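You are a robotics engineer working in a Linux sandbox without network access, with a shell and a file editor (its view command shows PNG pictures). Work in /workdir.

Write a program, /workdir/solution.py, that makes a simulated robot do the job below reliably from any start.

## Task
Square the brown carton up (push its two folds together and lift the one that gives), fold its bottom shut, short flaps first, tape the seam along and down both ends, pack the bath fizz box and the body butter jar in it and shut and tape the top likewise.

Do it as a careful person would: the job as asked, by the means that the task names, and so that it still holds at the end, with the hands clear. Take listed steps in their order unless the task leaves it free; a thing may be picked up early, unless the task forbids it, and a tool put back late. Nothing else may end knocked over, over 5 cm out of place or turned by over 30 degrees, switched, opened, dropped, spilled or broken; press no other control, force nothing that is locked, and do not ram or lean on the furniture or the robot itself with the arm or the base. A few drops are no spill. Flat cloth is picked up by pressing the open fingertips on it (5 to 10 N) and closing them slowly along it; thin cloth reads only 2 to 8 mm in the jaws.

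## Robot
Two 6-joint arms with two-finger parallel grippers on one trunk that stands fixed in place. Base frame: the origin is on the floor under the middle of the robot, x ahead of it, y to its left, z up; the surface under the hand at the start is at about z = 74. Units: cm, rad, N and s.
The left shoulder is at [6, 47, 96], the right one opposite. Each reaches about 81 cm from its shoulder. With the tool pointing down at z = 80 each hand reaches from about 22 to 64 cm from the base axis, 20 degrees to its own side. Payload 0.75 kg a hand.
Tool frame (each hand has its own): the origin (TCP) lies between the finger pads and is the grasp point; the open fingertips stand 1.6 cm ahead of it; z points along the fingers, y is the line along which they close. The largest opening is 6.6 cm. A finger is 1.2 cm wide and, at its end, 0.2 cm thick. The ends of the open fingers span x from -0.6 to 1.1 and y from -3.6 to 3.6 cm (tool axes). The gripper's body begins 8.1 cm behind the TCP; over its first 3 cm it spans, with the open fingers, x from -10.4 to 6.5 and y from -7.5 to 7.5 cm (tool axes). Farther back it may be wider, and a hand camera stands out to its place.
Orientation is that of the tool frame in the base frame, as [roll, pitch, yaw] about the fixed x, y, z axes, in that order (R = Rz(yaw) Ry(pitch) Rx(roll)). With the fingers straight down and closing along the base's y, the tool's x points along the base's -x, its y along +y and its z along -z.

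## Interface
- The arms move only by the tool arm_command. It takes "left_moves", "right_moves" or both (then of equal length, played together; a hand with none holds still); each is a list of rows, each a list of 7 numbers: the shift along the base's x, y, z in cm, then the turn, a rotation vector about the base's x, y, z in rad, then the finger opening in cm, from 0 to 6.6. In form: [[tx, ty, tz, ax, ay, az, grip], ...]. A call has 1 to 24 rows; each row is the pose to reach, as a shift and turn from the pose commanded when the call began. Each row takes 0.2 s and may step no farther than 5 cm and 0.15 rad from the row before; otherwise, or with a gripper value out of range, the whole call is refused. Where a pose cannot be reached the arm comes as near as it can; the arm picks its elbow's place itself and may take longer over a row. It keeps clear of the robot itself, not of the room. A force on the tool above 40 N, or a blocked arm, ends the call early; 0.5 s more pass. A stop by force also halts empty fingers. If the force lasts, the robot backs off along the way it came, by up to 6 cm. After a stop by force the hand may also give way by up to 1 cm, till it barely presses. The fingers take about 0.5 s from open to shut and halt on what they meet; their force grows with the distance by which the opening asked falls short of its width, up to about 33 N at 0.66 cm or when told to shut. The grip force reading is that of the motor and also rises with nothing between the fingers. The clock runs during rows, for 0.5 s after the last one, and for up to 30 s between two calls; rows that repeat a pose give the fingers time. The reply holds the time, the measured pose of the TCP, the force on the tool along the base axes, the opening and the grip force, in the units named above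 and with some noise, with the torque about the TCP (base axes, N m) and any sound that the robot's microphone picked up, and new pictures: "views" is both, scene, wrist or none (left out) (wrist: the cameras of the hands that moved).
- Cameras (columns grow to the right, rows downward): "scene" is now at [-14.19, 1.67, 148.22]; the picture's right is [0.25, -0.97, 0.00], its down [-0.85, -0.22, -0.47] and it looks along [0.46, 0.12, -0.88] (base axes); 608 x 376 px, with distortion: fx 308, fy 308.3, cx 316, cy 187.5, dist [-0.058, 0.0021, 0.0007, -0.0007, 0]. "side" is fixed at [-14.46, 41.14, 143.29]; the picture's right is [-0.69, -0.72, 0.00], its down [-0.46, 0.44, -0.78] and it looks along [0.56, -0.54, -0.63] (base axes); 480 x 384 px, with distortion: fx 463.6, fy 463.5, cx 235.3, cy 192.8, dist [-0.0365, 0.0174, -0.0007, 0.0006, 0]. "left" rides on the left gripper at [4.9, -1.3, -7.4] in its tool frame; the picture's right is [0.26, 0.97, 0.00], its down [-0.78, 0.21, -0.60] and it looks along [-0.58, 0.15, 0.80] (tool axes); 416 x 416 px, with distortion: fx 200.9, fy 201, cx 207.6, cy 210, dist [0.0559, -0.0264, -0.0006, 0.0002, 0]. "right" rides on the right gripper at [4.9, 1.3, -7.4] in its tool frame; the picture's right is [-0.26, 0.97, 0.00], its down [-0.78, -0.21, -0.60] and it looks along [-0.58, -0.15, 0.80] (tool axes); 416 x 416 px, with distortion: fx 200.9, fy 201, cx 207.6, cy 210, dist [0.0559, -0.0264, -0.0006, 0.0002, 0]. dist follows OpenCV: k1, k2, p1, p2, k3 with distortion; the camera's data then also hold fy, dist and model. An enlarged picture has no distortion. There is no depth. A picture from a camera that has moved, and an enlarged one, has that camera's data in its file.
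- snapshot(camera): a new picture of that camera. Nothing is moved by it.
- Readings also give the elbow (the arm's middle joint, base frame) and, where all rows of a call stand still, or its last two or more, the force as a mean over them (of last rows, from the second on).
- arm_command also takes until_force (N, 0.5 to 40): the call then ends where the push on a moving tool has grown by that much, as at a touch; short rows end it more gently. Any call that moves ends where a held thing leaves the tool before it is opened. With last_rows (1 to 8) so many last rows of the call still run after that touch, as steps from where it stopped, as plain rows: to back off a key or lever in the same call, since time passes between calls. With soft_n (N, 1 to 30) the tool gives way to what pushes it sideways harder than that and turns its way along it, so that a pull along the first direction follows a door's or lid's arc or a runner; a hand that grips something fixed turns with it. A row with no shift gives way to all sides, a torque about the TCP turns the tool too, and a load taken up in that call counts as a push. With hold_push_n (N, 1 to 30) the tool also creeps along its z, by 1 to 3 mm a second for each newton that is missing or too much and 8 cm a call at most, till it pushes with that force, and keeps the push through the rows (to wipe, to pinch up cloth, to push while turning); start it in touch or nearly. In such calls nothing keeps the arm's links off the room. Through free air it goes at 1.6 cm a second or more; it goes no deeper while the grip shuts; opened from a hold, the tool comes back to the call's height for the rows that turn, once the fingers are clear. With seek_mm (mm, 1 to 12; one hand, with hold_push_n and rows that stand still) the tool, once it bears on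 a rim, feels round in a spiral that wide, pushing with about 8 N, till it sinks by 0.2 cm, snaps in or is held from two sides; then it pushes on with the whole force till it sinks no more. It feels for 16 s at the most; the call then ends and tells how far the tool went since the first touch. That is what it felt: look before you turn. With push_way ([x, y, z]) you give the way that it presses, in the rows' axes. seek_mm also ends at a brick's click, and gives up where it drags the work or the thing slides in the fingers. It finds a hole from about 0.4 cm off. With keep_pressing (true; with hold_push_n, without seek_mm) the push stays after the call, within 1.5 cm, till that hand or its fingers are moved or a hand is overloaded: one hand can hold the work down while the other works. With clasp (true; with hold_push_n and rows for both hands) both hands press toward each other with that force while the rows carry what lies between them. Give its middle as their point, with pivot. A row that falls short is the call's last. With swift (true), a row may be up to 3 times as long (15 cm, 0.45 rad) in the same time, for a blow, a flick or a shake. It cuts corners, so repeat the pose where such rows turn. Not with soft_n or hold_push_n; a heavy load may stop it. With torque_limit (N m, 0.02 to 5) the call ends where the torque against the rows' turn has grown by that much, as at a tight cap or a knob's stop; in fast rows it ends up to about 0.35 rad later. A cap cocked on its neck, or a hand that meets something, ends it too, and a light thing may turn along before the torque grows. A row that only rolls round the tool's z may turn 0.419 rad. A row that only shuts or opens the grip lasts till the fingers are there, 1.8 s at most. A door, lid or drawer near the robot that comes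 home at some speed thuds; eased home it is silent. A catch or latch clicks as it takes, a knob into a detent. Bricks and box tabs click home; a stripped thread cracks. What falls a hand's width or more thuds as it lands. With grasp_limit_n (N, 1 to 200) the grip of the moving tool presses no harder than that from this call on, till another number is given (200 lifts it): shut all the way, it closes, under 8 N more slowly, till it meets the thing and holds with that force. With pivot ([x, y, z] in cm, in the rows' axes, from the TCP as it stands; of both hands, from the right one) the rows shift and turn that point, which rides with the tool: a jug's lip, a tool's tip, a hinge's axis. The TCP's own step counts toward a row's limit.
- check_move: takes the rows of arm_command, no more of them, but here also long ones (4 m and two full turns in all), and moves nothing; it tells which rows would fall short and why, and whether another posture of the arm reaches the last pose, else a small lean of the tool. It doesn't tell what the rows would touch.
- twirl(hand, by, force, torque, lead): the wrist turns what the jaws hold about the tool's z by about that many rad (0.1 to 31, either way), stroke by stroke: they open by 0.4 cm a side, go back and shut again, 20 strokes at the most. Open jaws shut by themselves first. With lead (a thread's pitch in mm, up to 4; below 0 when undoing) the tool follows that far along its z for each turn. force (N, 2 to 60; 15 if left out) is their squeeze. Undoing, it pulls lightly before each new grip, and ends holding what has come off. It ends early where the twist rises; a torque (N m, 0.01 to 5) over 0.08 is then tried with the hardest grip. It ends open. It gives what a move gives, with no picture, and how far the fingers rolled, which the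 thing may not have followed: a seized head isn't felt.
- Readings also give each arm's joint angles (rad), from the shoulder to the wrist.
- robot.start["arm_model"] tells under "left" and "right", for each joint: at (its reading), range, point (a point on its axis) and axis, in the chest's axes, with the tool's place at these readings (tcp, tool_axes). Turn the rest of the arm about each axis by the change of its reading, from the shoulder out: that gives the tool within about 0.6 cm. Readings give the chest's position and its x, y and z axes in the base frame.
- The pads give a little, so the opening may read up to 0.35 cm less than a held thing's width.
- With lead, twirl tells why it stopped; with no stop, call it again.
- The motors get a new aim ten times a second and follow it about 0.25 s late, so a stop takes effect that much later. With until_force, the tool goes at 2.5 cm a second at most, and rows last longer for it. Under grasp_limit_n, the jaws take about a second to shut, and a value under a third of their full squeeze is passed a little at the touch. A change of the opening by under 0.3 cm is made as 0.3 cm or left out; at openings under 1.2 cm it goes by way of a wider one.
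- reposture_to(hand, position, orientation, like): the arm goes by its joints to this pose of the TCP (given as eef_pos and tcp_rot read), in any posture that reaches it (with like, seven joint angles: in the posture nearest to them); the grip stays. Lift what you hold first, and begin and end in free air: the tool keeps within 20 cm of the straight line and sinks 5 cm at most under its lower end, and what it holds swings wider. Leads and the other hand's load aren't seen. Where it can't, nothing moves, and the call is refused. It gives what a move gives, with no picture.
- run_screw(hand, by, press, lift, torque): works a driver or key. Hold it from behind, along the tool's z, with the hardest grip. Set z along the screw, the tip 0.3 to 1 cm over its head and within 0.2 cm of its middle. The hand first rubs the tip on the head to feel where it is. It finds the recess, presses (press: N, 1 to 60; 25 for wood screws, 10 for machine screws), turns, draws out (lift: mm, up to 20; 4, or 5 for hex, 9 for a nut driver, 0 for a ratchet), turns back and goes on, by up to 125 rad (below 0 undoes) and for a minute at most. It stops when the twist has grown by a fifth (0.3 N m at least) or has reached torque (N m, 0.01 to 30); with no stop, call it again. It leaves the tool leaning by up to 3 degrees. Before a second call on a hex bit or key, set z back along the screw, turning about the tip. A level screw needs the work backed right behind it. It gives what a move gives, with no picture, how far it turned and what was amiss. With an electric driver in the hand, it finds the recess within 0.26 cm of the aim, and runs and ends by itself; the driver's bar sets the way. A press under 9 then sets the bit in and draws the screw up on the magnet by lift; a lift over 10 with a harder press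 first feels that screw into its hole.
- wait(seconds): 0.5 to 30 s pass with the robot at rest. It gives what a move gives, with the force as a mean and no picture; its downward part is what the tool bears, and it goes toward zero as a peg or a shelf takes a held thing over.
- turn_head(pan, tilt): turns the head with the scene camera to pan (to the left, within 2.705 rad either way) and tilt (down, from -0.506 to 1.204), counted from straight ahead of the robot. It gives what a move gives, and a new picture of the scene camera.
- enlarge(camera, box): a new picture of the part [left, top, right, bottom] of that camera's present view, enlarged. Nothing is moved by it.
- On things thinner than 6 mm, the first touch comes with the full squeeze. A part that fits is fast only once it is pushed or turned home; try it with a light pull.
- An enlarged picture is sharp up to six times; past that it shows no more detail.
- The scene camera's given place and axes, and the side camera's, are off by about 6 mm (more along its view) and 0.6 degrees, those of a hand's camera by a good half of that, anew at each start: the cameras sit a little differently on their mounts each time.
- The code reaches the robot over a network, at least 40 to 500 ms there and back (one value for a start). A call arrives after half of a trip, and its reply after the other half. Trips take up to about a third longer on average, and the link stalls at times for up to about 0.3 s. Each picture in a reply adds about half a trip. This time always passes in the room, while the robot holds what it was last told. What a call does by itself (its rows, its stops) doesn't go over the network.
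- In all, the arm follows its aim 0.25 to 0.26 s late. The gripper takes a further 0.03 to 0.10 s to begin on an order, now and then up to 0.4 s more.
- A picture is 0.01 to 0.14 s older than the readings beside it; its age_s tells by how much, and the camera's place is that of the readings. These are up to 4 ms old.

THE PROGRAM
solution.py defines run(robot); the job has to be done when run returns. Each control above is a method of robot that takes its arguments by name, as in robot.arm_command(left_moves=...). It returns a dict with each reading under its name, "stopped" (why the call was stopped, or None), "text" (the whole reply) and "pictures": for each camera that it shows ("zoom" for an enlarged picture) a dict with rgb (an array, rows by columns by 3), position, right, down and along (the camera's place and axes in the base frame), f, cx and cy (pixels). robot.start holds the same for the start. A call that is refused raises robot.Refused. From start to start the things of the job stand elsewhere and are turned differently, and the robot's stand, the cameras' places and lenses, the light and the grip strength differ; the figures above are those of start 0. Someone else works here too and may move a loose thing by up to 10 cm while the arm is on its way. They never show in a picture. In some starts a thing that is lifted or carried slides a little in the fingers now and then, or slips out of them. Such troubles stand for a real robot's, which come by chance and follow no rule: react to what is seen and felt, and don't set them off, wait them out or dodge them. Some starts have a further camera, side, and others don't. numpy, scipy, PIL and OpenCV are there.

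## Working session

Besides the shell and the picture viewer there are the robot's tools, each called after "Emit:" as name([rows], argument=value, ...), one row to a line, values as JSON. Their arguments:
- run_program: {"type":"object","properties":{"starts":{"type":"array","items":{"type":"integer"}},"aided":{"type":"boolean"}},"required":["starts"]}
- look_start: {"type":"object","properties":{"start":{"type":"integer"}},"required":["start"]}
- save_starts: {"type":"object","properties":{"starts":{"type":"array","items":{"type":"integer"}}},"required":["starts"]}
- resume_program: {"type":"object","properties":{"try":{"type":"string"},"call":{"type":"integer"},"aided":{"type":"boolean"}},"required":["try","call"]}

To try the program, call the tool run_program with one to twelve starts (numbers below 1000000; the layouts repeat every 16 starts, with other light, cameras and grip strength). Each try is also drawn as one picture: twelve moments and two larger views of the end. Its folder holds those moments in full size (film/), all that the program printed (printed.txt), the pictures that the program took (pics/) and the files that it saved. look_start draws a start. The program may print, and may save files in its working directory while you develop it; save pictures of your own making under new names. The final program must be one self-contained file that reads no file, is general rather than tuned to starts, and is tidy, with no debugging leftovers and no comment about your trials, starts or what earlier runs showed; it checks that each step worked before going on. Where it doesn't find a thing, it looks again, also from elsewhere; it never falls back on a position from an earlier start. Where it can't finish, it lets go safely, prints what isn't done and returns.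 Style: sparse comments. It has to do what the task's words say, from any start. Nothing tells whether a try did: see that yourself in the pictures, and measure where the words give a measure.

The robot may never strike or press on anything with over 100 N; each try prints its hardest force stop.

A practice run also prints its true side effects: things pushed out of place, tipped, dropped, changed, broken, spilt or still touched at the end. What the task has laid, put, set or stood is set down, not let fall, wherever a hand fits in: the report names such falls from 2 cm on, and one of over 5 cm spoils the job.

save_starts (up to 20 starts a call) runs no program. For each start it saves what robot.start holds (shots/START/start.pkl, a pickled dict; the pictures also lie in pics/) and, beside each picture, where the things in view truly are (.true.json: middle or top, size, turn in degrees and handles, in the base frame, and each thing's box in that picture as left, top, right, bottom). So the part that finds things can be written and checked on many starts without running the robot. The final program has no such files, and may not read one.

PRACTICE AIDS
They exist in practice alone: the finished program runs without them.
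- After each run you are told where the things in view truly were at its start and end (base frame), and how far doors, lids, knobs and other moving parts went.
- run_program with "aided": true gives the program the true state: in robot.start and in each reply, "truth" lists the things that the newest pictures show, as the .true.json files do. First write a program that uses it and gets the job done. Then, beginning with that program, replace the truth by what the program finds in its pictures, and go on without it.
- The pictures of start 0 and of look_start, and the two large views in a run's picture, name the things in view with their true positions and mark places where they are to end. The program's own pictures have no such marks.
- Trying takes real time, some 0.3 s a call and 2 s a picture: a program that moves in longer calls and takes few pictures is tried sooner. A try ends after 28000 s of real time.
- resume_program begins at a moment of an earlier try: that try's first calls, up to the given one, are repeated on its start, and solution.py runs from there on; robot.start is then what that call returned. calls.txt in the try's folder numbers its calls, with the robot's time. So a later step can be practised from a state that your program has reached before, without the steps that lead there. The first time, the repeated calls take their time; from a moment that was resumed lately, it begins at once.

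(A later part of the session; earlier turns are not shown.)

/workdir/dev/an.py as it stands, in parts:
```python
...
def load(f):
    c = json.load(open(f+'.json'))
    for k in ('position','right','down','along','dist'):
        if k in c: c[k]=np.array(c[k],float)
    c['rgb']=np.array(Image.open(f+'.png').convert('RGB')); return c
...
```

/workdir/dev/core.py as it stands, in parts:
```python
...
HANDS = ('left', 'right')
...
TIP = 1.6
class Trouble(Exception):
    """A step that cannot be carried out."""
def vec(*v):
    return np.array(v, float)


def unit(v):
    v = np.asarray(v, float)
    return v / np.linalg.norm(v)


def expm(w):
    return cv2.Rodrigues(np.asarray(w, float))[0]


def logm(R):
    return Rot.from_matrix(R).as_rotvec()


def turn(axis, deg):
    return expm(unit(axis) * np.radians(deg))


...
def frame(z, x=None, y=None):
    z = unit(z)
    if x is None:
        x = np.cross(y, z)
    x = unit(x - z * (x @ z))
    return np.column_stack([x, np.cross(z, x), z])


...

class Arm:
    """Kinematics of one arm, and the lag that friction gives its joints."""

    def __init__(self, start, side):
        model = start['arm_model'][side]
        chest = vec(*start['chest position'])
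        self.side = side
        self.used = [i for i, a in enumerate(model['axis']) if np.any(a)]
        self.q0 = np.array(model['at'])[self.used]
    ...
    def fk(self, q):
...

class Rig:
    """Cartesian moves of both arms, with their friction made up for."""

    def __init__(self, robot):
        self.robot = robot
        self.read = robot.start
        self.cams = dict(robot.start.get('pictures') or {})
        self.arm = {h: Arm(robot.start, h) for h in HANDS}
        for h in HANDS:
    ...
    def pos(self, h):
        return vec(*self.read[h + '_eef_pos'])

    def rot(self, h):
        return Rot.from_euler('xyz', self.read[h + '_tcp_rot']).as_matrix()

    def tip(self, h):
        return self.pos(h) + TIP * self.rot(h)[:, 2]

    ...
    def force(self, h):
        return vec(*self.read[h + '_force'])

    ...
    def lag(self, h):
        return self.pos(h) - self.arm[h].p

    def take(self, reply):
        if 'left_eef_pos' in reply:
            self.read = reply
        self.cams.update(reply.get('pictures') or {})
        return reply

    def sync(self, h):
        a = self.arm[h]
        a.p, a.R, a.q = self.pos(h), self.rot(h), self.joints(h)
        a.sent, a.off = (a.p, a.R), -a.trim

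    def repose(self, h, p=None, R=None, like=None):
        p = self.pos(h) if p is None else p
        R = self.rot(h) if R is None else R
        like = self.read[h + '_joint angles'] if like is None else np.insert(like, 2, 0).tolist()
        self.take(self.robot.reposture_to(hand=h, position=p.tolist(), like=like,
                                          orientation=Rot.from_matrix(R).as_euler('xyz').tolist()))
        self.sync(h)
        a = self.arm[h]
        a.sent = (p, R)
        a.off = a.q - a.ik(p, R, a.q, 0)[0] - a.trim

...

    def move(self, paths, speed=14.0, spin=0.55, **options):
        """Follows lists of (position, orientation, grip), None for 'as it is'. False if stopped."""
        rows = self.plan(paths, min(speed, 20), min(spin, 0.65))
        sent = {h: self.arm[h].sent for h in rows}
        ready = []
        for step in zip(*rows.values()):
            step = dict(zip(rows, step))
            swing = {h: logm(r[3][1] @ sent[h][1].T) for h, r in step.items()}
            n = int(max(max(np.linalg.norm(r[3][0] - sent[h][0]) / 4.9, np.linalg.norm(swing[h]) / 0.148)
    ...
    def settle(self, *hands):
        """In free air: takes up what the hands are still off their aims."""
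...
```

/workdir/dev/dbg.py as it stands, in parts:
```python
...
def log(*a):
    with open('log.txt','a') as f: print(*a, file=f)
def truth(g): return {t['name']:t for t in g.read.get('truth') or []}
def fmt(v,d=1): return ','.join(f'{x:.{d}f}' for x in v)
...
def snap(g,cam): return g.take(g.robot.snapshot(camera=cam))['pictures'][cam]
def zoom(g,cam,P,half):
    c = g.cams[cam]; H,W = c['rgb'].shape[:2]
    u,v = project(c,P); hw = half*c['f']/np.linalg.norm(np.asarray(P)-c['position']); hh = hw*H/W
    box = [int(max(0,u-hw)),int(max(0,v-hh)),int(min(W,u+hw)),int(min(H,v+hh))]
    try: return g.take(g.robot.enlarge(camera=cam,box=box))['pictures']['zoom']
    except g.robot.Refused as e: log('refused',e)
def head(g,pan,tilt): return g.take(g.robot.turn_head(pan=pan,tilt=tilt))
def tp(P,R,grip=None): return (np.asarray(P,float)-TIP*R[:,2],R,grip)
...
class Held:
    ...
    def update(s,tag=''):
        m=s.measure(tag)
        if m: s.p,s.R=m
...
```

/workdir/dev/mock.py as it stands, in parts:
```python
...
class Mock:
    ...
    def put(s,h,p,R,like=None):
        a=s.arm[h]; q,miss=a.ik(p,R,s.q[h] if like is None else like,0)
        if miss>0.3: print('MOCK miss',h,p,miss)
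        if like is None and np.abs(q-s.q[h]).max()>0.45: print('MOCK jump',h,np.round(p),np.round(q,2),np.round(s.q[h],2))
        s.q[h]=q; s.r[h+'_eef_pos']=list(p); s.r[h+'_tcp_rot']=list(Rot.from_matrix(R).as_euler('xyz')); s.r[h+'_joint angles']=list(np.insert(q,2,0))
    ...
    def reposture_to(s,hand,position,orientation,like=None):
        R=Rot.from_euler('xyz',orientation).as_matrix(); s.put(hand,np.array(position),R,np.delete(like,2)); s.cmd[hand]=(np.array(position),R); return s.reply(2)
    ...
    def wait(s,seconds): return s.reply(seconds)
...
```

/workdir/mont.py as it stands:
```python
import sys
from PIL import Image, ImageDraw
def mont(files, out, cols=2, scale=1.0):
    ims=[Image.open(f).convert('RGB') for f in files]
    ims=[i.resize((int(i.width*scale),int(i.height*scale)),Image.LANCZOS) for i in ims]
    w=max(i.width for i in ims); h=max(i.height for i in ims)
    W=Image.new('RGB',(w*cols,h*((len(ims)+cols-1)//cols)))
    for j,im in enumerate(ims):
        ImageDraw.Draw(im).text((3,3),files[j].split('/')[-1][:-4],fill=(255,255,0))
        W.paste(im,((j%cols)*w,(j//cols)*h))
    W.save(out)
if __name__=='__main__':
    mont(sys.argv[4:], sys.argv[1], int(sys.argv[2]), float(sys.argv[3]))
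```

View /workdir/runs/015_start28/film.png

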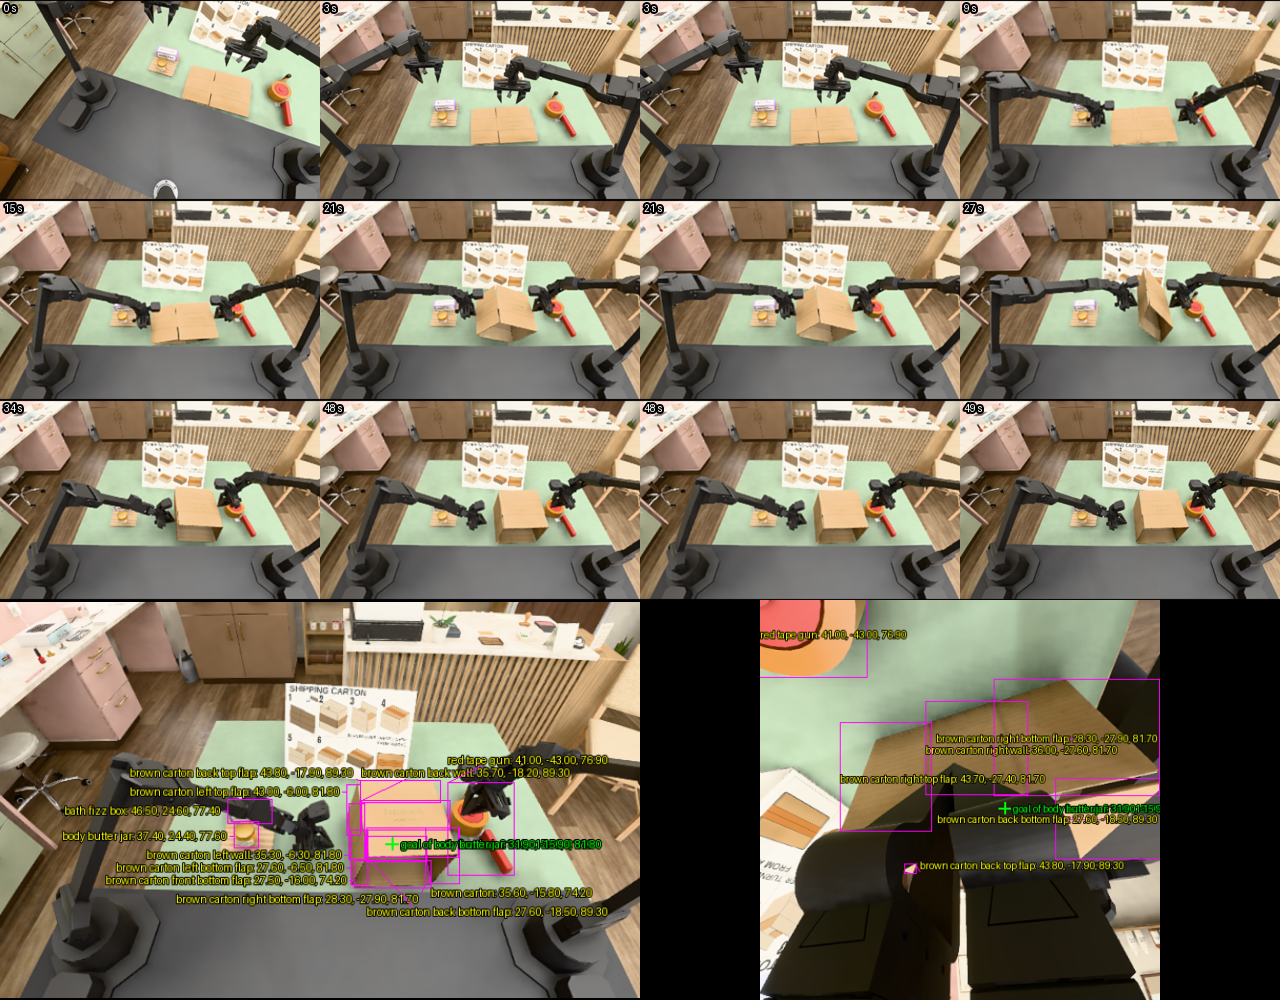

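```bash
cd /workdir; python3 mont.py pics/m.png 3 1 runs/002_start0/pics/0{04,05,06,07,08,09,10,11,12}_zoom.png
```

```text
(no output)
```

View /workdir/pics/m.png

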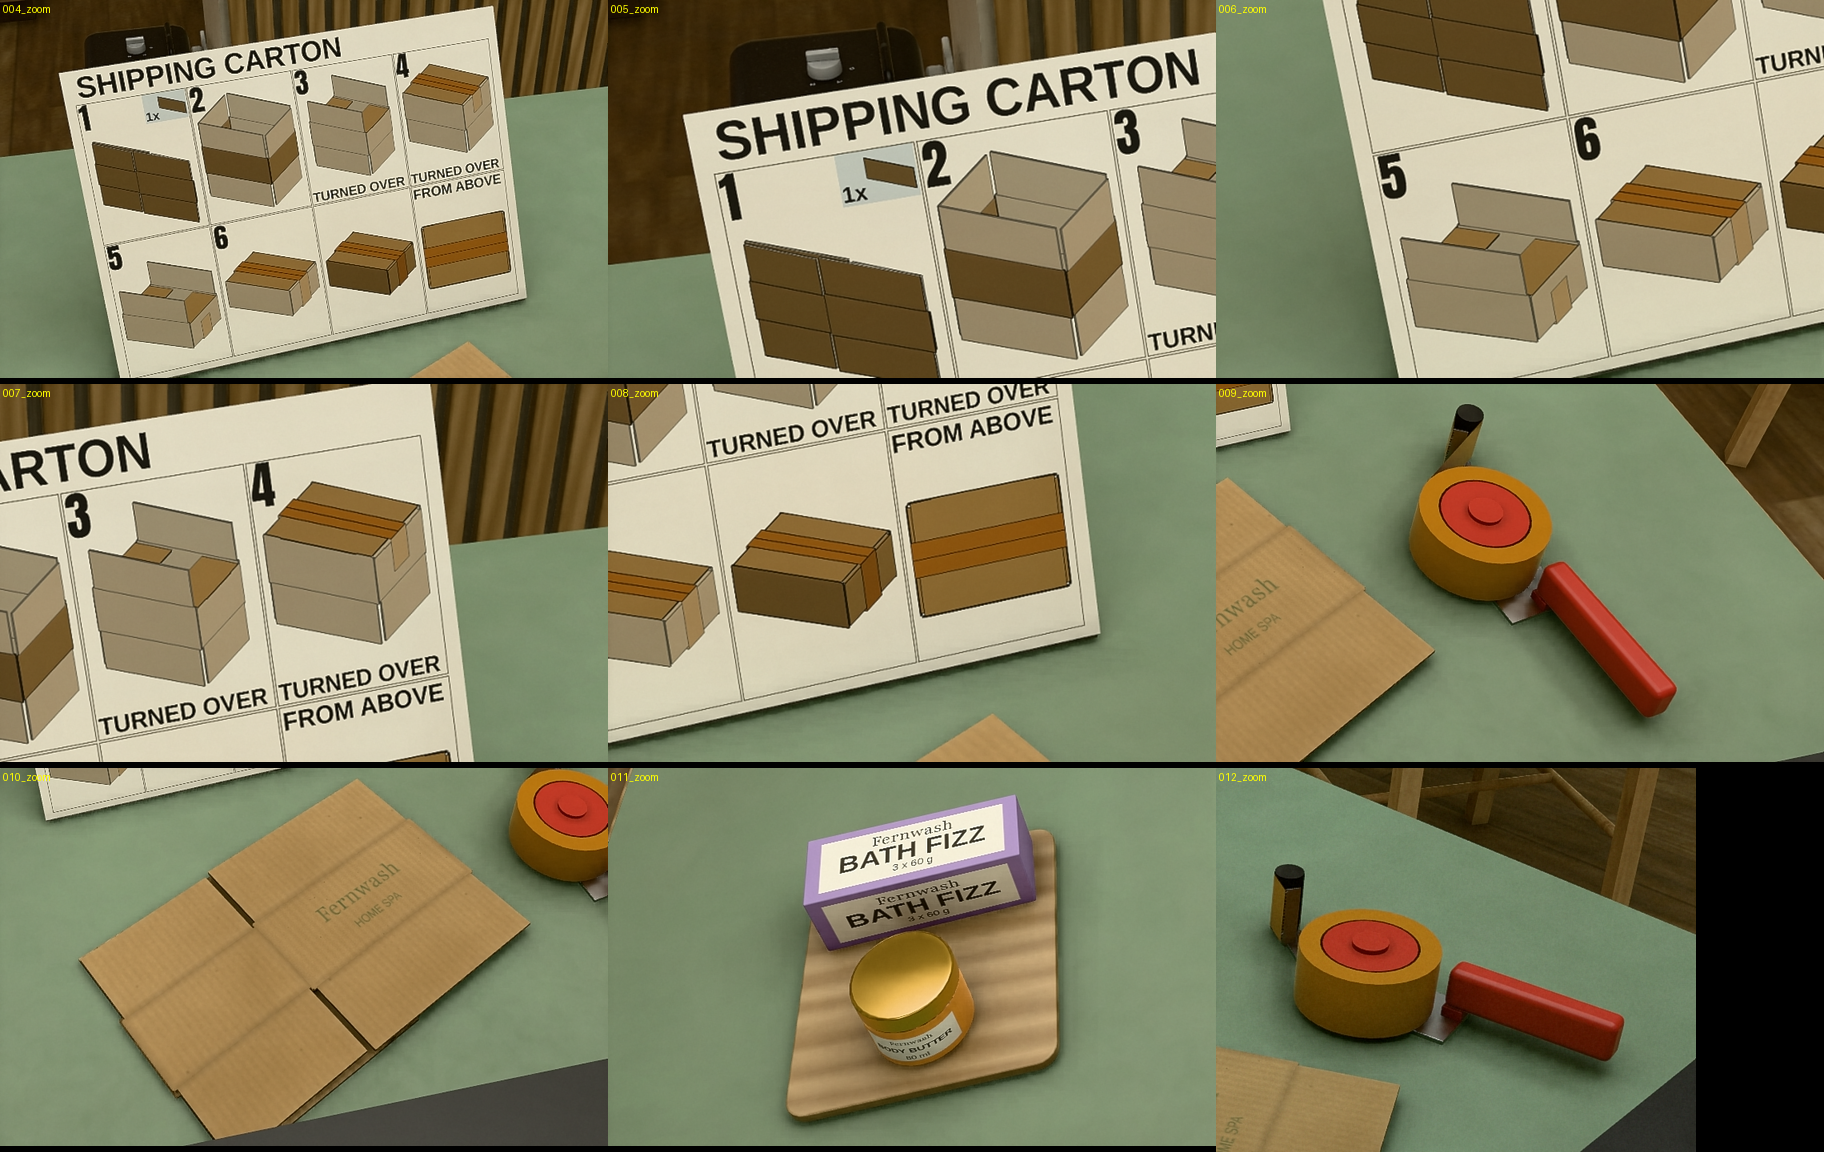

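```bash
cd /workdir; python3 - <<'E'
import json
rows=[json.loads(l) for l in open('runs/015_start28/truth.jsonl')]
for t in rows[-1]['truth']:
    print({k:v for k,v in t.items() if k not in('box','moves')})
print()
for t in rows[6]['truth']:
    print({k:v for k,v in t.items() if k not in('box','moves')})
print(rows[-1]['r'])
E
cat dev/reach.py
```

```text
{'name': 'brown carton', 'centre': [35.6, -15.8, 74.2], 'size': [21.0, 8.6, 0.4], 'yaw': -88.0, 'tilt': 0, 'foot_top_z': [74.0, 74.3]}
{'name': 'bath fizz box', 'centre': [46.5, 24.6, 77.4], 'size': [12.5, 4.8, 5.0], 'yaw': -86.0, 'tilt': 0, 'foot_top_z': [74.9, 79.9]}
{'name': 'brown carton inside', 'top': [31.9, -15.9, 81.8], 'size': [19.8, 13.8], 'yaw': -88.0}
{'name': 'body butter jar', 'centre': [37.4, 24.4, 77.6], 'size': [5.7, 5.7, 5.4], 'yaw': -89.0, 'tilt': 0, 'foot_top_z': [74.9, 80.3]}
{'name': 'brown carton left wall', 'centre': [35.3, -6.3, 81.8], 'axis': [-1.0, -0.03, 0.0], 'pivot': [35.4, -7.7, 89.2], 'now': 80.6, 'shut_open': [90.0, 0.0]}
{'name': 'brown carton right wall', 'centre': [36.0, -27.6, 81.7], 'axis': [-1.0, -0.03, 0.0], 'pivot': [36.0, -26.2, 74.3], 'now': 80.6, 'shut_open': [90.0, 0.0]}
{'name': 'brown carton left top flap', 'centre': [43.0, -6.0, 81.8], 'handles': [[46.0, -5.9, 81.8]], 'axis': [-0.01, 0.16, -0.99], 'pivot': [39.2, -6.2, 81.8], 'now': 0.0, 'shut_open': [90.0, 0.0]}
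{'name': 'brown carton left bottom flap', 'centre': [27.6, -6.5, 81.8], 'handles': [[24.6, -7.0, 84.2]], 'axis': [0.01, -0.16, 0.99], 'pivot': [31.4, -6.4, 81.8], 'now': 0.0, 'shut_open': [90.0, 0.0]}
{'name': 'brown carton right bottom flap', 'centre': [28.3, -27.9, 81.7], 'handles': [[25.3, -27.6, 79.4]], 'axis': [-0.01, 0.16, -0.99], 'pivot': [32.1, -27.8, 81.7], 'now': -0.0, 'shut_open': [90.0, 0.0]}
{'name': 'brown carton right top flap', 'centre': [43.7, -27.4, 81.7], 'handles': [[46.7, -27.3, 81.7]], 'axis': [0.01, -0.16, 0.99], 'pivot': [39.9, -27.5, 81.7], 'now': -0.0, 'shut_open': [90.0, 0.0]}
{'name': 'brown carton back wall', 'centre': [35.7, -18.2, 89.3], 'axis': [-1.0, -0.03, 0.0], 'pivot': [36.0, -28.7, 89.2], 'now': 99.4, 'shut_open': [90.0, 0.0]}
{'name': 'brown carton back bottom flap', 'centre': [27.6, -18.5, 89.3], 'handles': [[24.7, -22.0, 89.3]], 'axis': [0.03, -1.0, 0.0], 'pivot': [31.4, -18.3, 89.3], 'now': 0.0, 'shut_open': [90.0, 0.0]}
{'name': 'red tape gun', 'centre': [41.0, -43.0, 76.9], 'size': [30.7, 12.5, 5.8], 'yaw': 10.0, 'tilt': 0, 'foot_top_z': [74.0, 79.8], 'handles': [[32.1, -46.3, 76.9]]}
{'name': 'brown carton back top flap', 'centre': [43.8, -17.9, 89.3], 'handles': [[46.8, -17.8, 89.3]], 'axis': [-0.03, 1.0, 0.0], 'pivot': [40.0, -18.0, 89.3], 'now': 0.0, 'shut_open': [90.0, 0.0]}
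{'name': 'brown carton front top flap', 'centre': [43.7, -15.5, 74.2], 'handles': [[46.7, -15.4, 74.2]], 'axis': [0.03, -1.0, 0.0], 'pivot': [39.9, -15.6, 74.2], 'now': 0.2, 'shut_open': [90.0, 0.0]}
{'name': 'brown carton front bottom flap', 'centre': [27.5, -16.0, 74.2], 'handles': [[24.4, -12.7, 74.2]], 'axis': [-0.03, 1.0, 0.0], 'pivot': [31.3, -15.9, 74.2], 'now': 0.0, 'shut_open': [90.0, 0.0]}

{'name': 'brown carton', 'centre': [35.4, -6.4, 80.0], 'size': [21.0, 8.6, 0.4], 'yaw': -88.0, 'tilt': 34, 'foot_top_z': [74.0, 86.0]}
{'name': 'bath fizz box', 'centre': [46.5, 24.6, 77.4], 'size': [12.5, 4.8, 5.0], 'yaw': -86.0, 'tilt': 0, 'foot_top_z': [74.9, 79.9]}
{'name': 'brown carton inside', 'top': [31.8, -10.8, 86.4], 'size': [19.8, 13.8], 'yaw': -88.0}
{'name': 'body butter jar', 'centre': [37.4, 24.4, 77.6], 'size': [5.7, 5.7, 5.4], 'yaw': -89.0, 'tilt': 0, 'foot_top_z': [74.9, 80.3]}
{'name': 'brown carton left wall', 'centre': [35.2, -1.9, 92.3], 'axis': [-1.0, -0.04, 0.0], 'pivot': [35.4, -6.3, 98.4], 'now': 89.2, 'shut_open': [90.0, 0.0]}
{'name': 'brown carton left top flap', 'centre': [42.9, -1.6, 92.3], 'handles': [[45.9, -1.5, 92.3]], 'axis': [-0.02, 0.57, -0.82], 'pivot': [39.1, -1.8, 92.3], 'now': 0.0, 'shut_open': [90.0, 0.0]}
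{'name': 'brown carton back wall', 'centre': [35.7, -15.1, 92.6], 'axis': [-1.0, -0.04, 0.0], 'pivot': [36.0, -23.7, 86.6], 'now': 90.8, 'shut_open': [90.0, 0.0]}
{'name': 'brown carton left bottom flap', 'centre': [27.5, -2.2, 92.3], 'handles': [[24.5, -3.6, 94.3]], 'axis': [0.02, -0.57, 0.82], 'pivot': [31.3, -2.0, 92.3], 'now': 0.0, 'shut_open': [90.0, 0.0]}
{'name': 'brown carton right bottom flap', 'centre': [28.1, -19.8, 80.3], 'handles': [[25.1, -18.6, 78.4]], 'axis': [-0.02, 0.57, -0.82], 'pivot': [31.9, -19.7, 80.3], 'now': -0.0, 'shut_open': [90.0, 0.0]}
{'name': 'brown carton back top flap', 'centre': [43.8, -14.8, 92.6], 'handles': [[46.8, -14.7, 92.6]], 'axis': [-0.03, 0.83, 0.56], 'pivot': [40.0, -15.0, 92.6], 'now': 0.0, 'shut_open': [90.0, 0.0]}
{'name': 'brown carton back bottom flap', 'centre': [27.5, -15.4, 92.6], 'handles': [[24.7, -18.3, 90.7]], 'axis': [0.03, -0.83, -0.56], 'pivot': [31.4, -15.3, 92.6], 'now': 0.0, 'shut_open': [90.0, 0.0]}
{'name': 'brown carton front top flap', 'centre': [43.5, -6.1, 80.0], 'handles': [[46.5, -6.0, 80.0]], 'axis': [0.03, -0.83, -0.56], 'pivot': [39.7, -6.2, 80.0], 'now': 0.0, 'shut_open': [90.0, 0.0]}
{'name': 'brown carton front bottom flap', 'centre': [27.2, -6.6, 80.0], 'handles': [[24.2, -3.9, 81.9]], 'axis': [-0.03, 0.83, 0.56], 'pivot': [31.1, -6.5, 80.0], 'now': -0.0, 'shut_open': [90.0, 0.0]}
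{'name': 'red tape gun', 'centre': [41.0, -43.0, 76.9], 'size': [30.7, 12.5, 5.8], 'yaw': 10.0, 'tilt': 0, 'foot_top_z': [74.0, 79.8], 'handles': [[32.1, -46.3, 76.9]]}
{'name': 'order board', 'centre': [41.7, 24.5, 74.4], 'size': [15.0, 17.0, 0.9], 'yaw': -89.0, 'tilt': 0, 'foot_top_z': [74.0, 74.9]}
{'name': 'carton leaflet', 'centre': [73.2, -5.2, 87.3], 'size': [42.0, 19.3, 26.5], 'yaw': -96.0, 'tilt': 0, 'foot_top_z': [74.0, 100.5]}
{'stopped': None, 'text': 'clock: 48.4\nleft_eef_pos: [34.85, 0.06, 76.61]\nleft_tcp_rot: [-3.136, 0.843, 1.629]\nleft_force: [7.2, -9.7, -9.0]\nleft_mean force: [7.44, -9.81, -9.12]\nleft_ft_torque: [0.21, -0.16, 0.17]\nleft_opening: 0.0\nleft_gripper_force: 25.3\nleft_joint angles: [0.852, 0.745, 0.0, 1.758, 1.728, 0.487, -2.227]\nleft_elbow: [22.3, 28.39, 113.99]\nright_eef_pos: [35.93, -33.68, 90.13]\nright_tcp_rot: [-3.138, 0.384, -1.517]\nright_force: [10.6, 2.4, -3.2]\nright_mean force: [11.15, 2.87, -3.11]\nright_ft_torque: [0.01, -0.2, -0.13]\nright_opening: 0.0\nright_gripper_force: 26.0\nright_joint angles: [0.19, 0.012, 0.0, 2.173, 0.471, 0.953, -1.71]\nright_elbow: [12.2, -45.78, 125.89]\nchest position: [0.0, 0.01, 96.02]\nchest axes: [[1.0, 0.0, 0.0], [0.0, 1.0, 0.0], [0.0, 0.0, 1.0]]\nhead pan, tilt: [0.0, 0.85]', 'clock': 48.4, 'left_eef_pos': [34.85, 0.06, 76.61], 'left_tcp_rot': [-3.136, 0.843, 1.629], 'left_force': [7.2, -9.7, -9.0], 'left_mean force': [7.44, -9.81, -9.12], 'left_ft_torque': [0.21, -0.16, 0.17], 'left_opening': 0.0, 'left_gripper_force': 25.3, 'left_joint angles': [0.852, 0.745, 0.0, 1.758, 1.728, 0.487, -2.227], 'left_elbow': [22.3, 28.39, 113.99], 'right_eef_pos': [35.93, -33.68, 90.13], 'right_tcp_rot': [-3.138, 0.384, -1.517], 'right_force': [10.6, 2.4, -3.2], 'right_mean force': [11.15, 2.87, -3.11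], 'right_ft_torque': [0.01, -0.2, -0.13], 'right_opening': 0.0, 'right_gripper_force': 26.0, 'right_joint angles': [0.19, 0.012, 0.0, 2.173, 0.471, 0.953, -1.71], 'right_elbow': [12.2, -45.78, 125.89], 'chest position': [0.0, 0.01, 96.02], 'chest axes': [[1.0, 0.0, 0.0], [0.0, 1.0, 0.0], [0.0, 0.0, 1.0]], 'head pan, tilt': [0.0, 0.85]}
import sys,pickle; sys.path.insert(0,'/workdir/dev')
from core import *
np.set_printoptions(precision=2,suppress=True,linewidth=170)
st=pickle.load(open('/workdir/shots/12/start.pkl','rb')); A={h:Arm(st,h) for h in HANDS}
ROLLER=vec(23.5,-3.4,0); HR=(turn(Y,-38)@DOWN).T; Hp=vec(0,0,1.4)-HR@vec(4.3,0,-1.7)
def pose(P,lean,az):
    R=turn(Z,az)@turn(Y,90-lean)@turn(X,90)@HR.T
    return P-R@(Hp+HR@ROLLER),R
for cx,cy in((35,-8),(35,-14),(38,-8),(38,-14)):
  for az in(10,0,-15,-30):
    out=''
    for top in(90.5,83):
        u=heading(az); c=vec(cx,cy,top); q=vec(0.3,0.2,1.9,1.2,1.2,0.3); Q=[]; miss=0; W=[]
        for s,z,l in((12,-4.5,-8),(12,0,-8),(10,1.2,0),(5,1.2,10),(0,1.2,30),(-10,1.2,55),(-12,0,62),(-12,-4.5,62),(-12,-4.5,35)):
            p,R=pose(c+s*u+z*Z,l,az); q,m=A['right'].ik(p,R,q); Q.append(q); miss=max(miss,m); W.append(p-20*R[:,2])
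        Q=np.array(Q); W=np.array(W); d=np.linalg.norm(W-A['right'].shoulder,axis=1)
        out+=f' | miss {miss:.1f} d {d.min():.0f}-{d.max():.0f} q1 {Q[:,0].max():.1f} q3 {Q[:,2].max():.2f} q4 {Q[:,3].min():.1f}..{Q[:,3].max():.1f} q5 {Q[:,4].min():.1f}..{Q[:,4].max():.2f} wx {W[:,0].min():.0f}'
    print(cx,cy,az,out)
```

```bash
cd /workdir; cat >> dev/dbg.py <<'E'
WALLS=('front','right','back','left')
def parts_model(c,R,th,fl):
    """truth-like points of the carton; fl[(wall,end)] in degrees"""
    d=vec(np.cos(th),0,np.sin(th)); n=vec(-np.sin(th),0,np.cos(th)); out={}
    for w,mid,inw,h in(('front',-7.525*d,Z,4.3),('back',7.525*d,-Z,4.3),('right',10.5*X,n,3.9),('left',-10.5*X,-n,3.9)):
        m=mid-0.175*inw
        out['brown carton'+('' if w=='front' else f' {w} wall'),'centre']=m
        for e,s in(('top',1),('bottom',-1)):
            f=np.radians(fl.get((w,e),0)); p=m+s*h*Y
            out[f'brown carton {w} {e} flap','pivot']=p; out[f'brown carton {w} {e} flap','centre']=p+3.8*(s*Y*np.cos(f)+inw*np.sin(f))
    return {k:c+R@v for k,v in out.items()}
class CT: pass
def carton_truth(T):
    fl={(w,e):T[f'brown carton {w} {e} flap']['now'] for w in WALLS for e in('top','bottom') if f'brown carton {w} {e} flap' in T}
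    ths=[T[f'brown carton {w} wall']['now'] if w!='back' else 180-T['brown carton back wall']['now'] for w in WALLS[1:] if f'brown carton {w} wall' in T]
    best=None
    for th in ([np.mean(ths)] if ths else range(0,136,1)):
        M=parts_model(np.zeros(3),np.eye(3),np.radians(th),fl); K=[k for k in M if k[0] in T and k[1] in T[k[0]]]
        if len(K)<3: return None
        A=np.array([M[k] for k in K]); B=np.array([T[k[0]][k[1]] for k in K]); a,b=A.mean(0),B.mean(0)
        r,e=Rot.align_vectors(B-b,A-a)
        if best is None or e<best[0]: best=(e,th,r.as_matrix(),b-r.as_matrix()@a)
    t=CT(); t.err,t.th,t.R,t.c=best; t.fl=fl; return t
def cstate(g,tag='',hands=HANDS):
    t=carton_truth(truth(g)); out=f"{tag} t={g.read['clock']:.0f} "
    if t:
        out+=f"c={fmt(t.c)} e1={fmt(t.R[:,0],2)} top={fmt(t.R[:,1],2)} th={t.th:.0f} "
        for e in('bottom','top'): out+=e[0].upper()+'['+' '.join(f"{t.fl[w,e]:.0f}" if (w,e) in t.fl else '-' for w in ('front','back','right','left'))+'] '
    for h in hands: out += f"| {h[0]} {fmt(g.tip(h))} e={fmt(g.lag(h))} F={fmt(g.force(h),0)} "
    log(out+(' STOP' if g.read['stopped'] else '')+''.join(' SHORT '+str(v)[:110] for k,v in g.read.items() if 'out of reach' in k)+''.join(f' {k}={v}' for k,v in g.read.items() if 'sound' in k))
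    with open('truth.jsonl','a') as fo: fo.write(json.dumps({'tag':tag,'t':g.read['clock'],'truth':g.read.get('truth'),'aim':{h:[g.arm[h].p.tolist(),g.arm[h].R.tolist()] for h in HANDS},'r':{k:v for k,v in g.read.items() if k not in('pictures','truth','arm_model')}})+'\n')
    return t
def save_ck(g,name,extra=None):
    g.take(g.robot.wait(seconds=0.5))
    pickle.dump({'arm':{h:dict(g.arm[h].__dict__) for h in HANDS},'cams':g.cams,'clock':g.read['clock'],'read':g.read,'extra':extra},open(f'ck_{name}.pkl','wb'))
    log(f"CK {name} {g.read['clock']}")
def load_ck(robot,path):
    d=pickle.load(open(path,'rb')); g=Rig.__new__(Rig); g.robot=robot; g.read=robot.start if 'left_eef_pos' in robot.start else d['read']; g.cams=d['cams']; g.arm={}
    for h in HANDS: g.arm[h]=Arm.__new__(Arm); g.arm[h].__dict__.update(d['arm'][h])
    return g,d['extra']
E
cat > dev/e9.py <<'E'
SIDE={'left':1,'right':-1}
def square(g):
    c = vec(*truth(g)['brown carton']['centre']); yaw=truth(g)['brown carton']['yaw']
    Q = turn(Z,yaw+90); W = lambda *v: vec(c[0],c[1],0)+Q@vec(*v)
    def RL(t): return Q@frame(turn(X,-t)@-Z, x=Y)
    def RR(t): return Q@frame(turn(X,t)@-Z, x=-Y)
    def wall():
        T=truth(g)
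        return T['brown carton left wall']['now'] if 'brown carton left wall' in T else 180-T['brown carton back wall']['now']
    L,R = RL(22),RR(22)
    g.move({'left':[tp(W(0,13,82),L,0),tp(W(0,13,76),L,0)],'right':[tp(W(0,-28,82),R,0),tp(W(0,-28,76),R,0)]})
    g.settle(*HANDS)
    zl,zr=74.45,74.75
    for dl,dr in ((0,0),(0.15,0.15),(-0.1,0.3),(0.2,-0.2)):
        c = vec(*truth(g)['brown carton']['centre'])
        g.move({'left':[tp(W(0,12.5,zl+dl+.5),L),tp(W(0,11.3,zl+dl),L)],'right':[tp(W(0,-27.5,zr+dr+.5),R),tp(W(0,-26.3,zr+dr),R)]},speed=3)
        for k in range(3,7):
            yl,yr = 11.3-0.4*k, -26.3+0.4*k
            ok=g.move({'left':[tp(W(0,yl,zl+dl),L)],'right':[tp(W(0,yr,zr+dr),R)]},speed=2)
            if not ok or g.force('left')[1]-g.force('right')[1]>36: break
        g.move({'right':[tp(W(0,yr+.05,zr+dr+1.2),R),tp(W(0,yr+.3,zr+dr+3.2),R)]},speed=2); cstate(g,'up')
        if wall()>4 or 'mock' in os.getcwd(): break
        g.move({'right':[tp(W(0,yr,zr),R)]},speed=4)
        g.move({'left':[tp(W(0,yl+0.5,zl),L),tp(W(0,13,zl+0.3),L)],'right':[tp(W(0,yr-0.5,zr),R),tp(W(0,-28,zr+0.3),R)]},speed=4)
    def at(th,rho,tl_,tr_,mid,inl=0,inr=0):
        r,a=np.radians([rho,th-rho]); A=21*vec(0,np.cos(r),np.sin(r)); C=15*vec(0,-np.cos(a),np.sin(a))
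        B=vec(0,mid-(A+C)[1]/2,74.35); L,R=RL(tl_),RR(tr_); d=min(1,rho/15)*0.8; e=min(1,(th-rho)/20)*0.7
        return {'left':tp(W(*(B+A+(0.1-inl)*Y))+L[:,2]*d+L[:,0]*0.5*d,L),'right':tp(W(*(B+C+inr*Y))+R[:,2]*e+R[:,0]*0.35,R)}
    def go(*a,speed=5):
        g.move({h:[v] for h,v in at(*a).items()},speed=speed); cstate(g,f'at {a[:2]}')
    for a in ((25,0,22,22,-6.8,0.5,0.3),(40,8,22,22,-7,0.3,0.2),(60,20,25,22,-7),(75,28,28,22,-7),(90,37,32,24,-7),(105,46,36,26,-7),(120,56,40,30,-7),(133,66,40,34,-7)): go(*a)
    zoom(g,'scene',W(0,-7,84),26)
    g.take(g.robot.wait(seconds=10)); cstate(g,'held')
    for a in ((120,68,38,40,-7),(108,72,34,46,-7),(100,78,30,50,-7),(97,85,30,52,-7),(95,91,30,52,-7)): go(*a)
    zoom(g,'scene',W(0,-7,84),26)
    g.move({'left':[(g.arm['left'].p+vec(0,6,0),None,None)],'right':[(g.arm['right'].p+vec(0,-4,2),None,None)]},speed=3); cstate(g,'released')
def clasp_poses(c,V,d,tilt,gap,grip=6.6):
    out={}; t=np.radians(tilt)
    for h,s in SIDE.items():
        R=frame(-s*V*np.cos(t)-d*np.sin(t),x=s*V*np.sin(t)-d*np.cos(t))
        out[h]=(c+s*V*(7.87+gap)-R@vec(-0.6,0,TIP),R,grip)
    return out
def both(g,*steps,**o): return g.move({h:[s[h] for s in steps] for h in HANDS},**o)
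def stand(g):
    snap(g,'scene'); t=cstate(g,'lying'); w=t.R[:,1]; U=unit(vec(w[0],w[1],0)); V=np.cross(Z,U); c=t.c
    if 'mock' in os.getcwd(): c=vec(35,-9,84.85)
    both(g,clasp_poses(c+3*Z,V,unit(-U+Z),35,5),clasp_poses(c,V,-U,30,4)); g.settle(*HANDS); cstate(g,'beside')
    both(g,clasp_poses(c,V,-U,30,0.3),speed=4); cstate(g,'near')
    both(g,clasp_poses(c,V,-U,30,-0.5),speed=2); cstate(g,'clasped'); zoom(g,'scene',c,26)
    Vn=Y; c1=vec(36,c[1],0)
    def at(a,up=1.2):
        r=np.radians(a); z=74+11.9*np.sin(r)+10.85*np.cos(r)+up; k=a/90; Vk=unit(V*(1-k)+Vn*k)
        return clasp_poses(vec(*(c*(1-k)+c1*k)[:2],z),Vk,turn(Vk,a)@-np.cross(Vk,Z),30,-0.5)
    both(g,at(0),speed=4); cstate(g,'lifted')
    both(g,*[at(a) for a in(10,20,30,45)],speed=8); cstate(g,'45'); zoom(g,'scene',c,26)
    both(g,*[at(a) for a in(60,70,80,90)],speed=8); cstate(g,'90')
    both(g,at(90,-0.1),speed=3); cstate(g,'down')
    c=vec(*c1[:2],85.8)
    both(g,clasp_poses(c,Vn,Z,30,3),speed=3); cstate(g,'free'); zoom(g,'scene',c,26)
    both(g,clasp_poses(c+16*Z,Vn,Z,60,8,0))
def run(robot):
    g = Rig(robot)
    for h in HANDS: g.repose(h)
    head(g,0.0,0.85)
    square(g); save_ck(g,'lying')
    stand(g); snap(g,'scene'); cstate(g,'standing'); save_ck(g,'standing')
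E
cat dev/core.py dev/dbg.py dev/e9.py > solution.py; python3 dev/mock.py 12
```

```text
calls 30 clock 50
left qmin [ 0.46  0.1   1.36  0.02  0.45 -1.23] qmax [0.93 0.63 1.93 0.73 1.36 0.35]
right qmin [ 0.28 -0.01  1.22 -0.01  0.52 -2.68] qmax [1.04 0.64 2.23 1.64 1.6  0.94]Traceback (most recent call last):
  File "/workdir/dev/mock.py", line 37, in <module>
    try: runpy.run_path('/workdir/solution.py')['run'](m)
         ~~~~~~~~~~~~~~~~~~~~~~~~~~~~~~~~~~~~~~~~~~~~~^^^
  File "/workdir/solution.py", line 413, in run
    stand(g); snap(g,'scene'); cstate(g,'standing'); save_ck(g,'standing')
    ~~~~~^^^
  File "/workdir/solution.py", line 394, in stand
    both(g,clasp_poses(c+3*Z,V,unit(-U+Z),35,5),clasp_poses(c,V,-U,30,4)); g.settle(*HANDS); cstate(g,'beside')
    ~~~~^^^^^^^^^^^^^^^^^^^^^^^^^^^^^^^^^^^^^^^^^^^^^^^^^^^^^^^^^^^^^^^^^
  File "/workdir/solution.py", line 390, in both
    def both(g,*steps,**o): return g.move({h:[s[h] for s in steps] for h in HANDS},**o)
                                   ~~~~~~^^^^^^^^^^^^^^^^^^^^^^^^^^^^^^^^^^^^^^^^^^^^^^
  File "/workdir/solution.py", line 178, in move
    rows = self.plan(paths, min(speed, 20), min(spin, 0.65))
  File "/workdir/solution.py", line 167, in plan
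    raise Trouble(f'the {h} hand cannot reach {np.round(p)}')
<run_path>.Trouble: the left hand cannot reach [34.  5. 90.]
```

```bash
cd /workdir; python3 - <<'E'
import sys,pickle; sys.path.insert(0,'dev')
from core import *
np.set_printoptions(precision=3,suppress=True,linewidth=160)
for n in (12,3):
  st=pickle.load(open(f'shots/{n}/start.pkl','rb'))
  for h in HANDS:
    a=Arm(st,h); p,R,P,A=a.fk(np.zeros(6))
    print(h,p,'\n',R,'\n',np.c_[P,A],a.limits.T)
    q=np.array(st[h+'_joint angles'])[a.used]; print(a.fk(q)[0],st[h+'_eef_pos'])
E
```

```text
left [ 11.947  46.991 175.987] 
 [[ 1.     0.001 -0.001]
 [-0.001  1.     0.   ]
 [ 0.001 -0.     1.   ]] 
 [[  6.     46.99   91.2     0.      0.     -1.   ]
 [  6.     46.99   96.01    0.      1.      0.   ]
 [ 11.95   46.991 126.01    0.      1.     -0.   ]
 [ 11.949  46.989 146.012  -0.     -0.     -1.   ]
 [ 11.954  46.994 156.015   0.      1.      0.   ]
 [ 11.957  46.984 166.486  -0.     -0.     -1.   ]] [[-3.054 -1.815  0.035 -3.054 -1.833 -3.054]
 [ 3.054  1.222  3.107  3.054  2.199  3.054]]
[ 42.495  30.389 100.195] [42.52, 30.42, 100.18]
right [ 11.947 -47.007 175.985] 
 [[ 1.    -0.001 -0.001]
 [ 0.001  1.    -0.   ]
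 [ 0.001  0.     1.   ]] 
 [[  6.    -47.01   91.21    0.      0.      1.   ]
 [  6.    -47.01   96.01   -0.      1.      0.   ]
 [ 11.956 -47.008 126.013  -0.      1.      0.   ]
 [ 11.96  -47.01  146.01   -0.     -0.      1.   ]
 [ 11.958 -47.009 156.013  -0.      1.      0.   ]
 [ 11.958 -47.005 166.485  -0.     -0.      1.   ]] [[-3.054 -1.815  0.035 -3.054 -1.833 -3.054]
 [ 3.054  1.222  3.107  3.054  2.199  3.054]]
[ 28.153  -6.735 105.895] [28.2, -6.74, 105.86]
left [ 11.961  47.016 175.951] 
 [[ 1.     0.001 -0.001]
 [-0.001  1.     0.   ]
 [ 0.001 -0.     1.   ]] 
 [[  6.     47.01   91.18    0.      0.     -1.   ]
 [  6.     47.01   95.98    0.      1.      0.   ]
 [ 11.956  47.009 125.982   0.      1.      0.   ]
 [ 11.96   47.009 145.978  -0.      0.     -1.   ]
 [ 11.966  47.014 155.98    0.      1.     -0.   ]
 [ 11.966  47.016 166.451  -0.     -0.     -1.   ]] [[-3.054 -1.815  0.035 -3.054 -1.833 -3.054]
 [ 3.054  1.222  3.107  3.054  2.199  3.054]]
[ 32.199  14.806 101.476] [32.18, 14.81, 101.48]
right [ 11.953 -46.995 175.955] 
 [[ 1.    -0.001 -0.001]
 [ 0.001  1.    -0.   ]
 [ 0.001  0.     1.   ]] 
 [[  6.    -46.99   91.17    0.      0.      1.   ]
 [  6.    -46.99   95.98   -0.      1.      0.   ]
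 [ 11.953 -46.992 125.982  -0.      1.      0.   ]
 [ 11.958 -46.997 145.981  -0.     -0.      1.   ]
 [ 11.956 -46.985 155.983  -0.      1.      0.   ]
 [ 11.952 -46.993 166.454   0.     -0.      1.   ]] [[-3.054 -1.815  0.035 -3.054 -1.833 -3.054]
 [ 3.054  1.222  3.107  3.054  2.199  3.054]]
[ 32.293 -14.531 104.924] [32.3, -14.51, 104.87]
```

```bash
cd /workdir; cp dev/core.py dev/core_old.py; python3 - <<'E'
s=open('dev/core.py').read()
a=s.index('class Arm:'); b=s.index('class Rig:')
s=s[:a]+'''def about_y(a):
    return expm(Y * a)


def about_z(a):
    return expm(Z * a)


class Arm:
    """Kinematics of one arm, and the lag that friction gives its joints."""

    def __init__(self, start, side):
        model = start['arm_model'][side]
        self.used = [i for i, a in enumerate(model['axis']) if np.any(a)]
        points = np.array(model['point'])[self.used] + start['chest position']
        self.limits = np.array(model['range'])[self.used]
        self.shoulder = points[1]
        self.upper = np.linalg.norm(points[2] - points[1])
        self.fore = np.linalg.norm(points[4] - points[2])
        self.hand = np.linalg.norm(vec(*model['tcp']) + start['chest position'] - points[4])
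        rise = (points[2] - points[1])[2] / self.upper
        self.crook = np.arccos(rise) - model['at'][self.used[1]]
        self.sense = np.sign(model['axis'][0][2])
        self.grip = start[side + '_opening']
        self.trim = np.zeros(6)

    def links(self, q):
        """Elbow, wrist, and the tool's position and orientation."""
        s = self.sense
        base = about_z(s * q[0])
        fore = base @ about_y(q[1] + q[2])
        R = fore @ about_z(s * q[3]) @ about_y(q[4]) @ about_z(s * q[5])
        elbow = self.shoulder + self.upper * (base @ about_y(q[1] + self.crook))[:, 2]
        wrist = elbow + self.fore * fore[:, 2]
        return elbow, wrist, wrist + self.hand * R[:, 2], R

    def fk(self, q):
        return self.links(q)[2:]

    def ik(self, p, R, bend=1):
        """Joints with the wrist bent the given way, or None."""
        w = p - self.hand * R[:, 2] - self.shoulder
        d, a, b = np.linalg.norm(w), self.upper, self.fore
        if not 10 < d < a + b - 0.5:
            return None
        aim, drop = np.arctan2(w[1], w[0]), np.arccos(w[2] / d)
        q2 = drop - np.arccos((a * a + d * d - b * b) / (2 * a * d)) - self.crook
        pitch = drop + np.arccos((b * b + d * d - a * a) / (2 * b * d))
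        M = (about_z(aim) @ about_y(pitch)).T @ R
        s = self.sense
        q = vec(s * aim, q2, pitch - q2, s * np.arctan2(bend * M[1, 2], bend * M[0, 2]),
                bend * np.arccos(np.clip(M[2, 2], -1, 1)), s * np.arctan2(bend * M[2, 1], -bend * M[2, 0]))
        return q if self.slack(q) > 0.04 else None

    def slack(self, q):
        return min((q - self.limits[:, 0]).min(), (self.limits[:, 1] - q).min())

    def nearest(self, p, R, q):
        found = [s for s in (self.ik(p, R, 1), self.ik(p, R, -1)) if s is not None]
        return min(found, key=lambda s: np.abs(s - q).max(), default=None)

    def lag_band(self, q):
        reach = np.hypot(*(self.links(q)[1] - self.shoulder)[:2])
        return vec(-4, 0, -4, -6, -6, -4) / 1e3, vec(4, 8 + 0.8 * reach, 17, 6, 7, 4) / 1e3


'''+s[b:]
a=s.index('    def repose('); b=s.index('    def move(')
s=s[:a]+'''    def repose(self, h, q=None):
        """Goes to these joints by the robot's own means; the commanded pose is then known."""
        a = self.arm[h]
        q = self.joints(h) if q is None else q
        p, R = a.fk(q)
        like = np.zeros(7)
        like[a.used] = q
        self.take(self.robot.reposture_to(hand=h, position=p.tolist(), like=like.tolist(),
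                                          orientation=Rot.from_matrix(R).as_euler('xyz').tolist()))
        self.sync(h)
        a.sent, a.off = (p, R), a.q - q - a.trim

    def stretch(self, start, aim, speed, spin, free):
        """Joints of each hand, row by row, along a straight line or (free) by the joints."""
        ends = {h: self.arm[h].fk(q) for h, q in start.items()}
        swing = {h: logm(aim[h][1] @ ends[h][1].T) for h in start}

        def joints(h, k, near):
            a, (p, R) = self.arm[h], ends[h]
            if free:
                q = a.ik(*aim[h][:2], np.sign(start[h][4]))
                q = None if q is None else start[h] + (q - start[h]) * k
            else:
                q = a.nearest(p + (aim[h][0] - p) * k, expm(swing[h] * k) @ R, near)
            if q is None:
                raise Trouble(f'the {h} hand cannot reach {np.round(aim[h][0])}')
            return q

        n = max(max(np.linalg.norm(aim[h][0] - ends[h][0]) / speed,
                    np.linalg.norm(swing[h]) / spin) for h in start)
        n = max(1, int(np.ceil(n / 0.2 - 1e-3)))
        rows, done, todo = [start], 0.0, [k / n for k in range(n, 0, -1)]
        while todo:
            row = {h: joints(h, todo[-1], rows[-1][h]) for h in start}
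            if max(np.abs(row[h] - rows[-1][h]).max() for h in start) < 0.22:
                rows.append(row)
                done = todo.pop()
            elif todo[-1] - done > 0.002:
                todo.append((done + todo[-1]) / 2)
            else:
                raise Trouble('a wrist would have to flip over')
        return rows[1:]

    def plan(self, paths, speed, spin, free=False):
        """Rows of (aim, joints, lag, pose to send, grip) for each hand."""
        rows = {h: [] for h in paths}
        last = {h: (self.arm[h].p, self.arm[h].R, self.arm[h].grip) for h in paths}
        q, off = ({h: getattr(self.arm[h], key) for h in paths} for key in ('q', 'off'))
        for step in zip(*paths.values()):
            last = {h: tuple(old if new is None else new for new, old in zip(s, last[h]))
                    for h, s in zip(paths, step)}
            for row in self.stretch(dict(q), last, speed, spin, free):
                for h, new in row.items():
                    a = self.arm[h]
                    low, high = a.lag_band(new)
                    off[h] = np.clip(off[h] - 6 * (new - q[h]), np.minimum(low, off[h]), np.maximum(high, off[h]))
                    q[h] = new
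                    rows[h].append((a.fk(new), new, off[h], a.fk(new - off[h] - a.trim), last[h][2]))
        return rows

'''+s[b:]
s=s.replace("def move(self, paths, speed=14.0, spin=0.55, **options):","def move(self, paths, speed=14.0, spin=0.55, free=False, **options):").replace("min(spin, 0.65))","min(spin, 0.65), free)")
s=s.replace('''        a.p, a.R, a.q = self.pos(h), self.rot(h), self.joints(h)
        a.sent, a.off = (a.p, a.R), -a.trim''','''        a.q, a.off = self.joints(h), -a.trim
        a.p, a.R = a.sent = a.fk(a.q)''')
open('dev/core.py','w').write(s)
m=open('dev/mock.py').read()
m=m.replace("q,miss=a.ik(p,R,s.q[h] if like is None else like,0)\n        if miss>0.3: print('MOCK miss',h,p,miss)","q=a.nearest(p,R,s.q[h] if like is None else like)\n        if q is None: print('MOCK miss',h,p); q=s.q[h]")
open('dev/mock.py','w').write(m)
E
python3 - <<'E'
import sys,pickle,json; sys.path.insert(0,'/workdir/dev')
from core import *
np.set_printoptions(precision=3,suppress=True,linewidth=160)
st=pickle.load(open(f'/workdir/shots/12/start.pkl','rb'))
rows=[json.loads(l) for l in open('/workdir/runs/015_start28/truth.jsonl')]
for h in HANDS:
    a=Arm(st,h); print(a.upper,a.fore,a.hand,a.crook,a.sense)
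    for r in rows[::4]:
        r=r['r']; q=np.array(r[h+'_joint angles'])[a.used]; p,R=a.fk(q)
        print(p-r[h+'_eef_pos'],logm(R@Rot.from_euler('xyz',r[h+'_tcp_rot']).as_matrix().T),a.ik(p,R)-q)
for n in range(16):
    st=pickle.load(open(f'/workdir/shots/{n}/start.pkl','rb')); print([round(Arm(st,h).crook,3) for h in HANDS],[st[h+'_joint angles'][1] for h in HANDS],end=' ')
E
```

```text
30.584659553442794 30.005049575029872 19.972027939095216 0.19579704537240905 -1.0
[-0.002 -0.005 -0.033] [0.    0.001 0.   ] [ 0.  0.  0.  0.  0. -0.]
[ 0.039  0.007 -0.012] [-0.    -0.001 -0.   ] [ 0. -0.  0.  0.  0.  0.]
[-0.032 -0.039  0.026] [-0.     0.    -0.001] [-0.  0. -0.  0.  0.  0.]
[-0.04  -0.032  0.03 ] [ 0.001 -0.    -0.002] [ 0.  0.  0.  0.  0. -0.]
[-0.046 -0.01   0.027] [0.001 0.    0.   ] [ 0. -0.  0.  0. -0.  0.]
30.588778988380692 30.000108333137725 19.971925295273863 0.19595511060272175 1.0
[ 0.043 -0.01   0.032] [-0.     0.001 -0.   ] [-0. -0. -0. -0.  0.  0.]
[-0.016 -0.002  0.005] [-0.001 -0.     0.003] [-0.  0. -0. -0.  0.  0.]
[ 0.001 -0.054 -0.022] [-0.001 -0.001 -0.001] [ 0.  0. -0. -0.  0.  0.]
[-0.006 -0.039 -0.022] [-0.     0.001  0.001] [ 0. -0. -0. -0.  0.  0.]
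[ 0.026 -0.046 -0.003] [-0.001 -0.001  0.   ] [-0.  0.  0. -0.  0.  0.]
[np.float64(0.196), np.float64(0.196)] [0.283, 0.215] [np.float64(0.196), np.float64(0.196)] [0.086, 0.562] [np.float64(0.196), np.float64(0.196)] [0.115, 0.307] [np.float64(0.196), np.float64(0.196)] [0.201, 0.209] [np.float64(0.196), np.float64(0.196)] [0.456, 0.14] [np.float64(0.196), np.float64(0.196)] [0.066, 0.503] [np.float64(0.196), np.float64(0.196)] [0.461, 0.148] [np.float64(0.196), np.float64(0.196)] [0.035, 0.738] [np.float64(0.196), np.float64(0.196)] [0.264, 0.148] [np.float64(0.196), np.float64(0.196)] [0.298, 0.291] [np.float64(0.196), np.float64(0.196)] [0.098, 0.482] [np.float64(0.196), np.float64(0.196)] [0.25, 0.155] [np.float64(0.196), np.float64(0.196)] [0.162, 0.375] [np.float64(0.196), np.float64(0.196)] [0.237, 0.396] [np.float64(0.196), np.float64(0.196)] [0.367, 0.079] [np.float64(0.196), np.float64(0.196)] [0.244, 0.361] 
```

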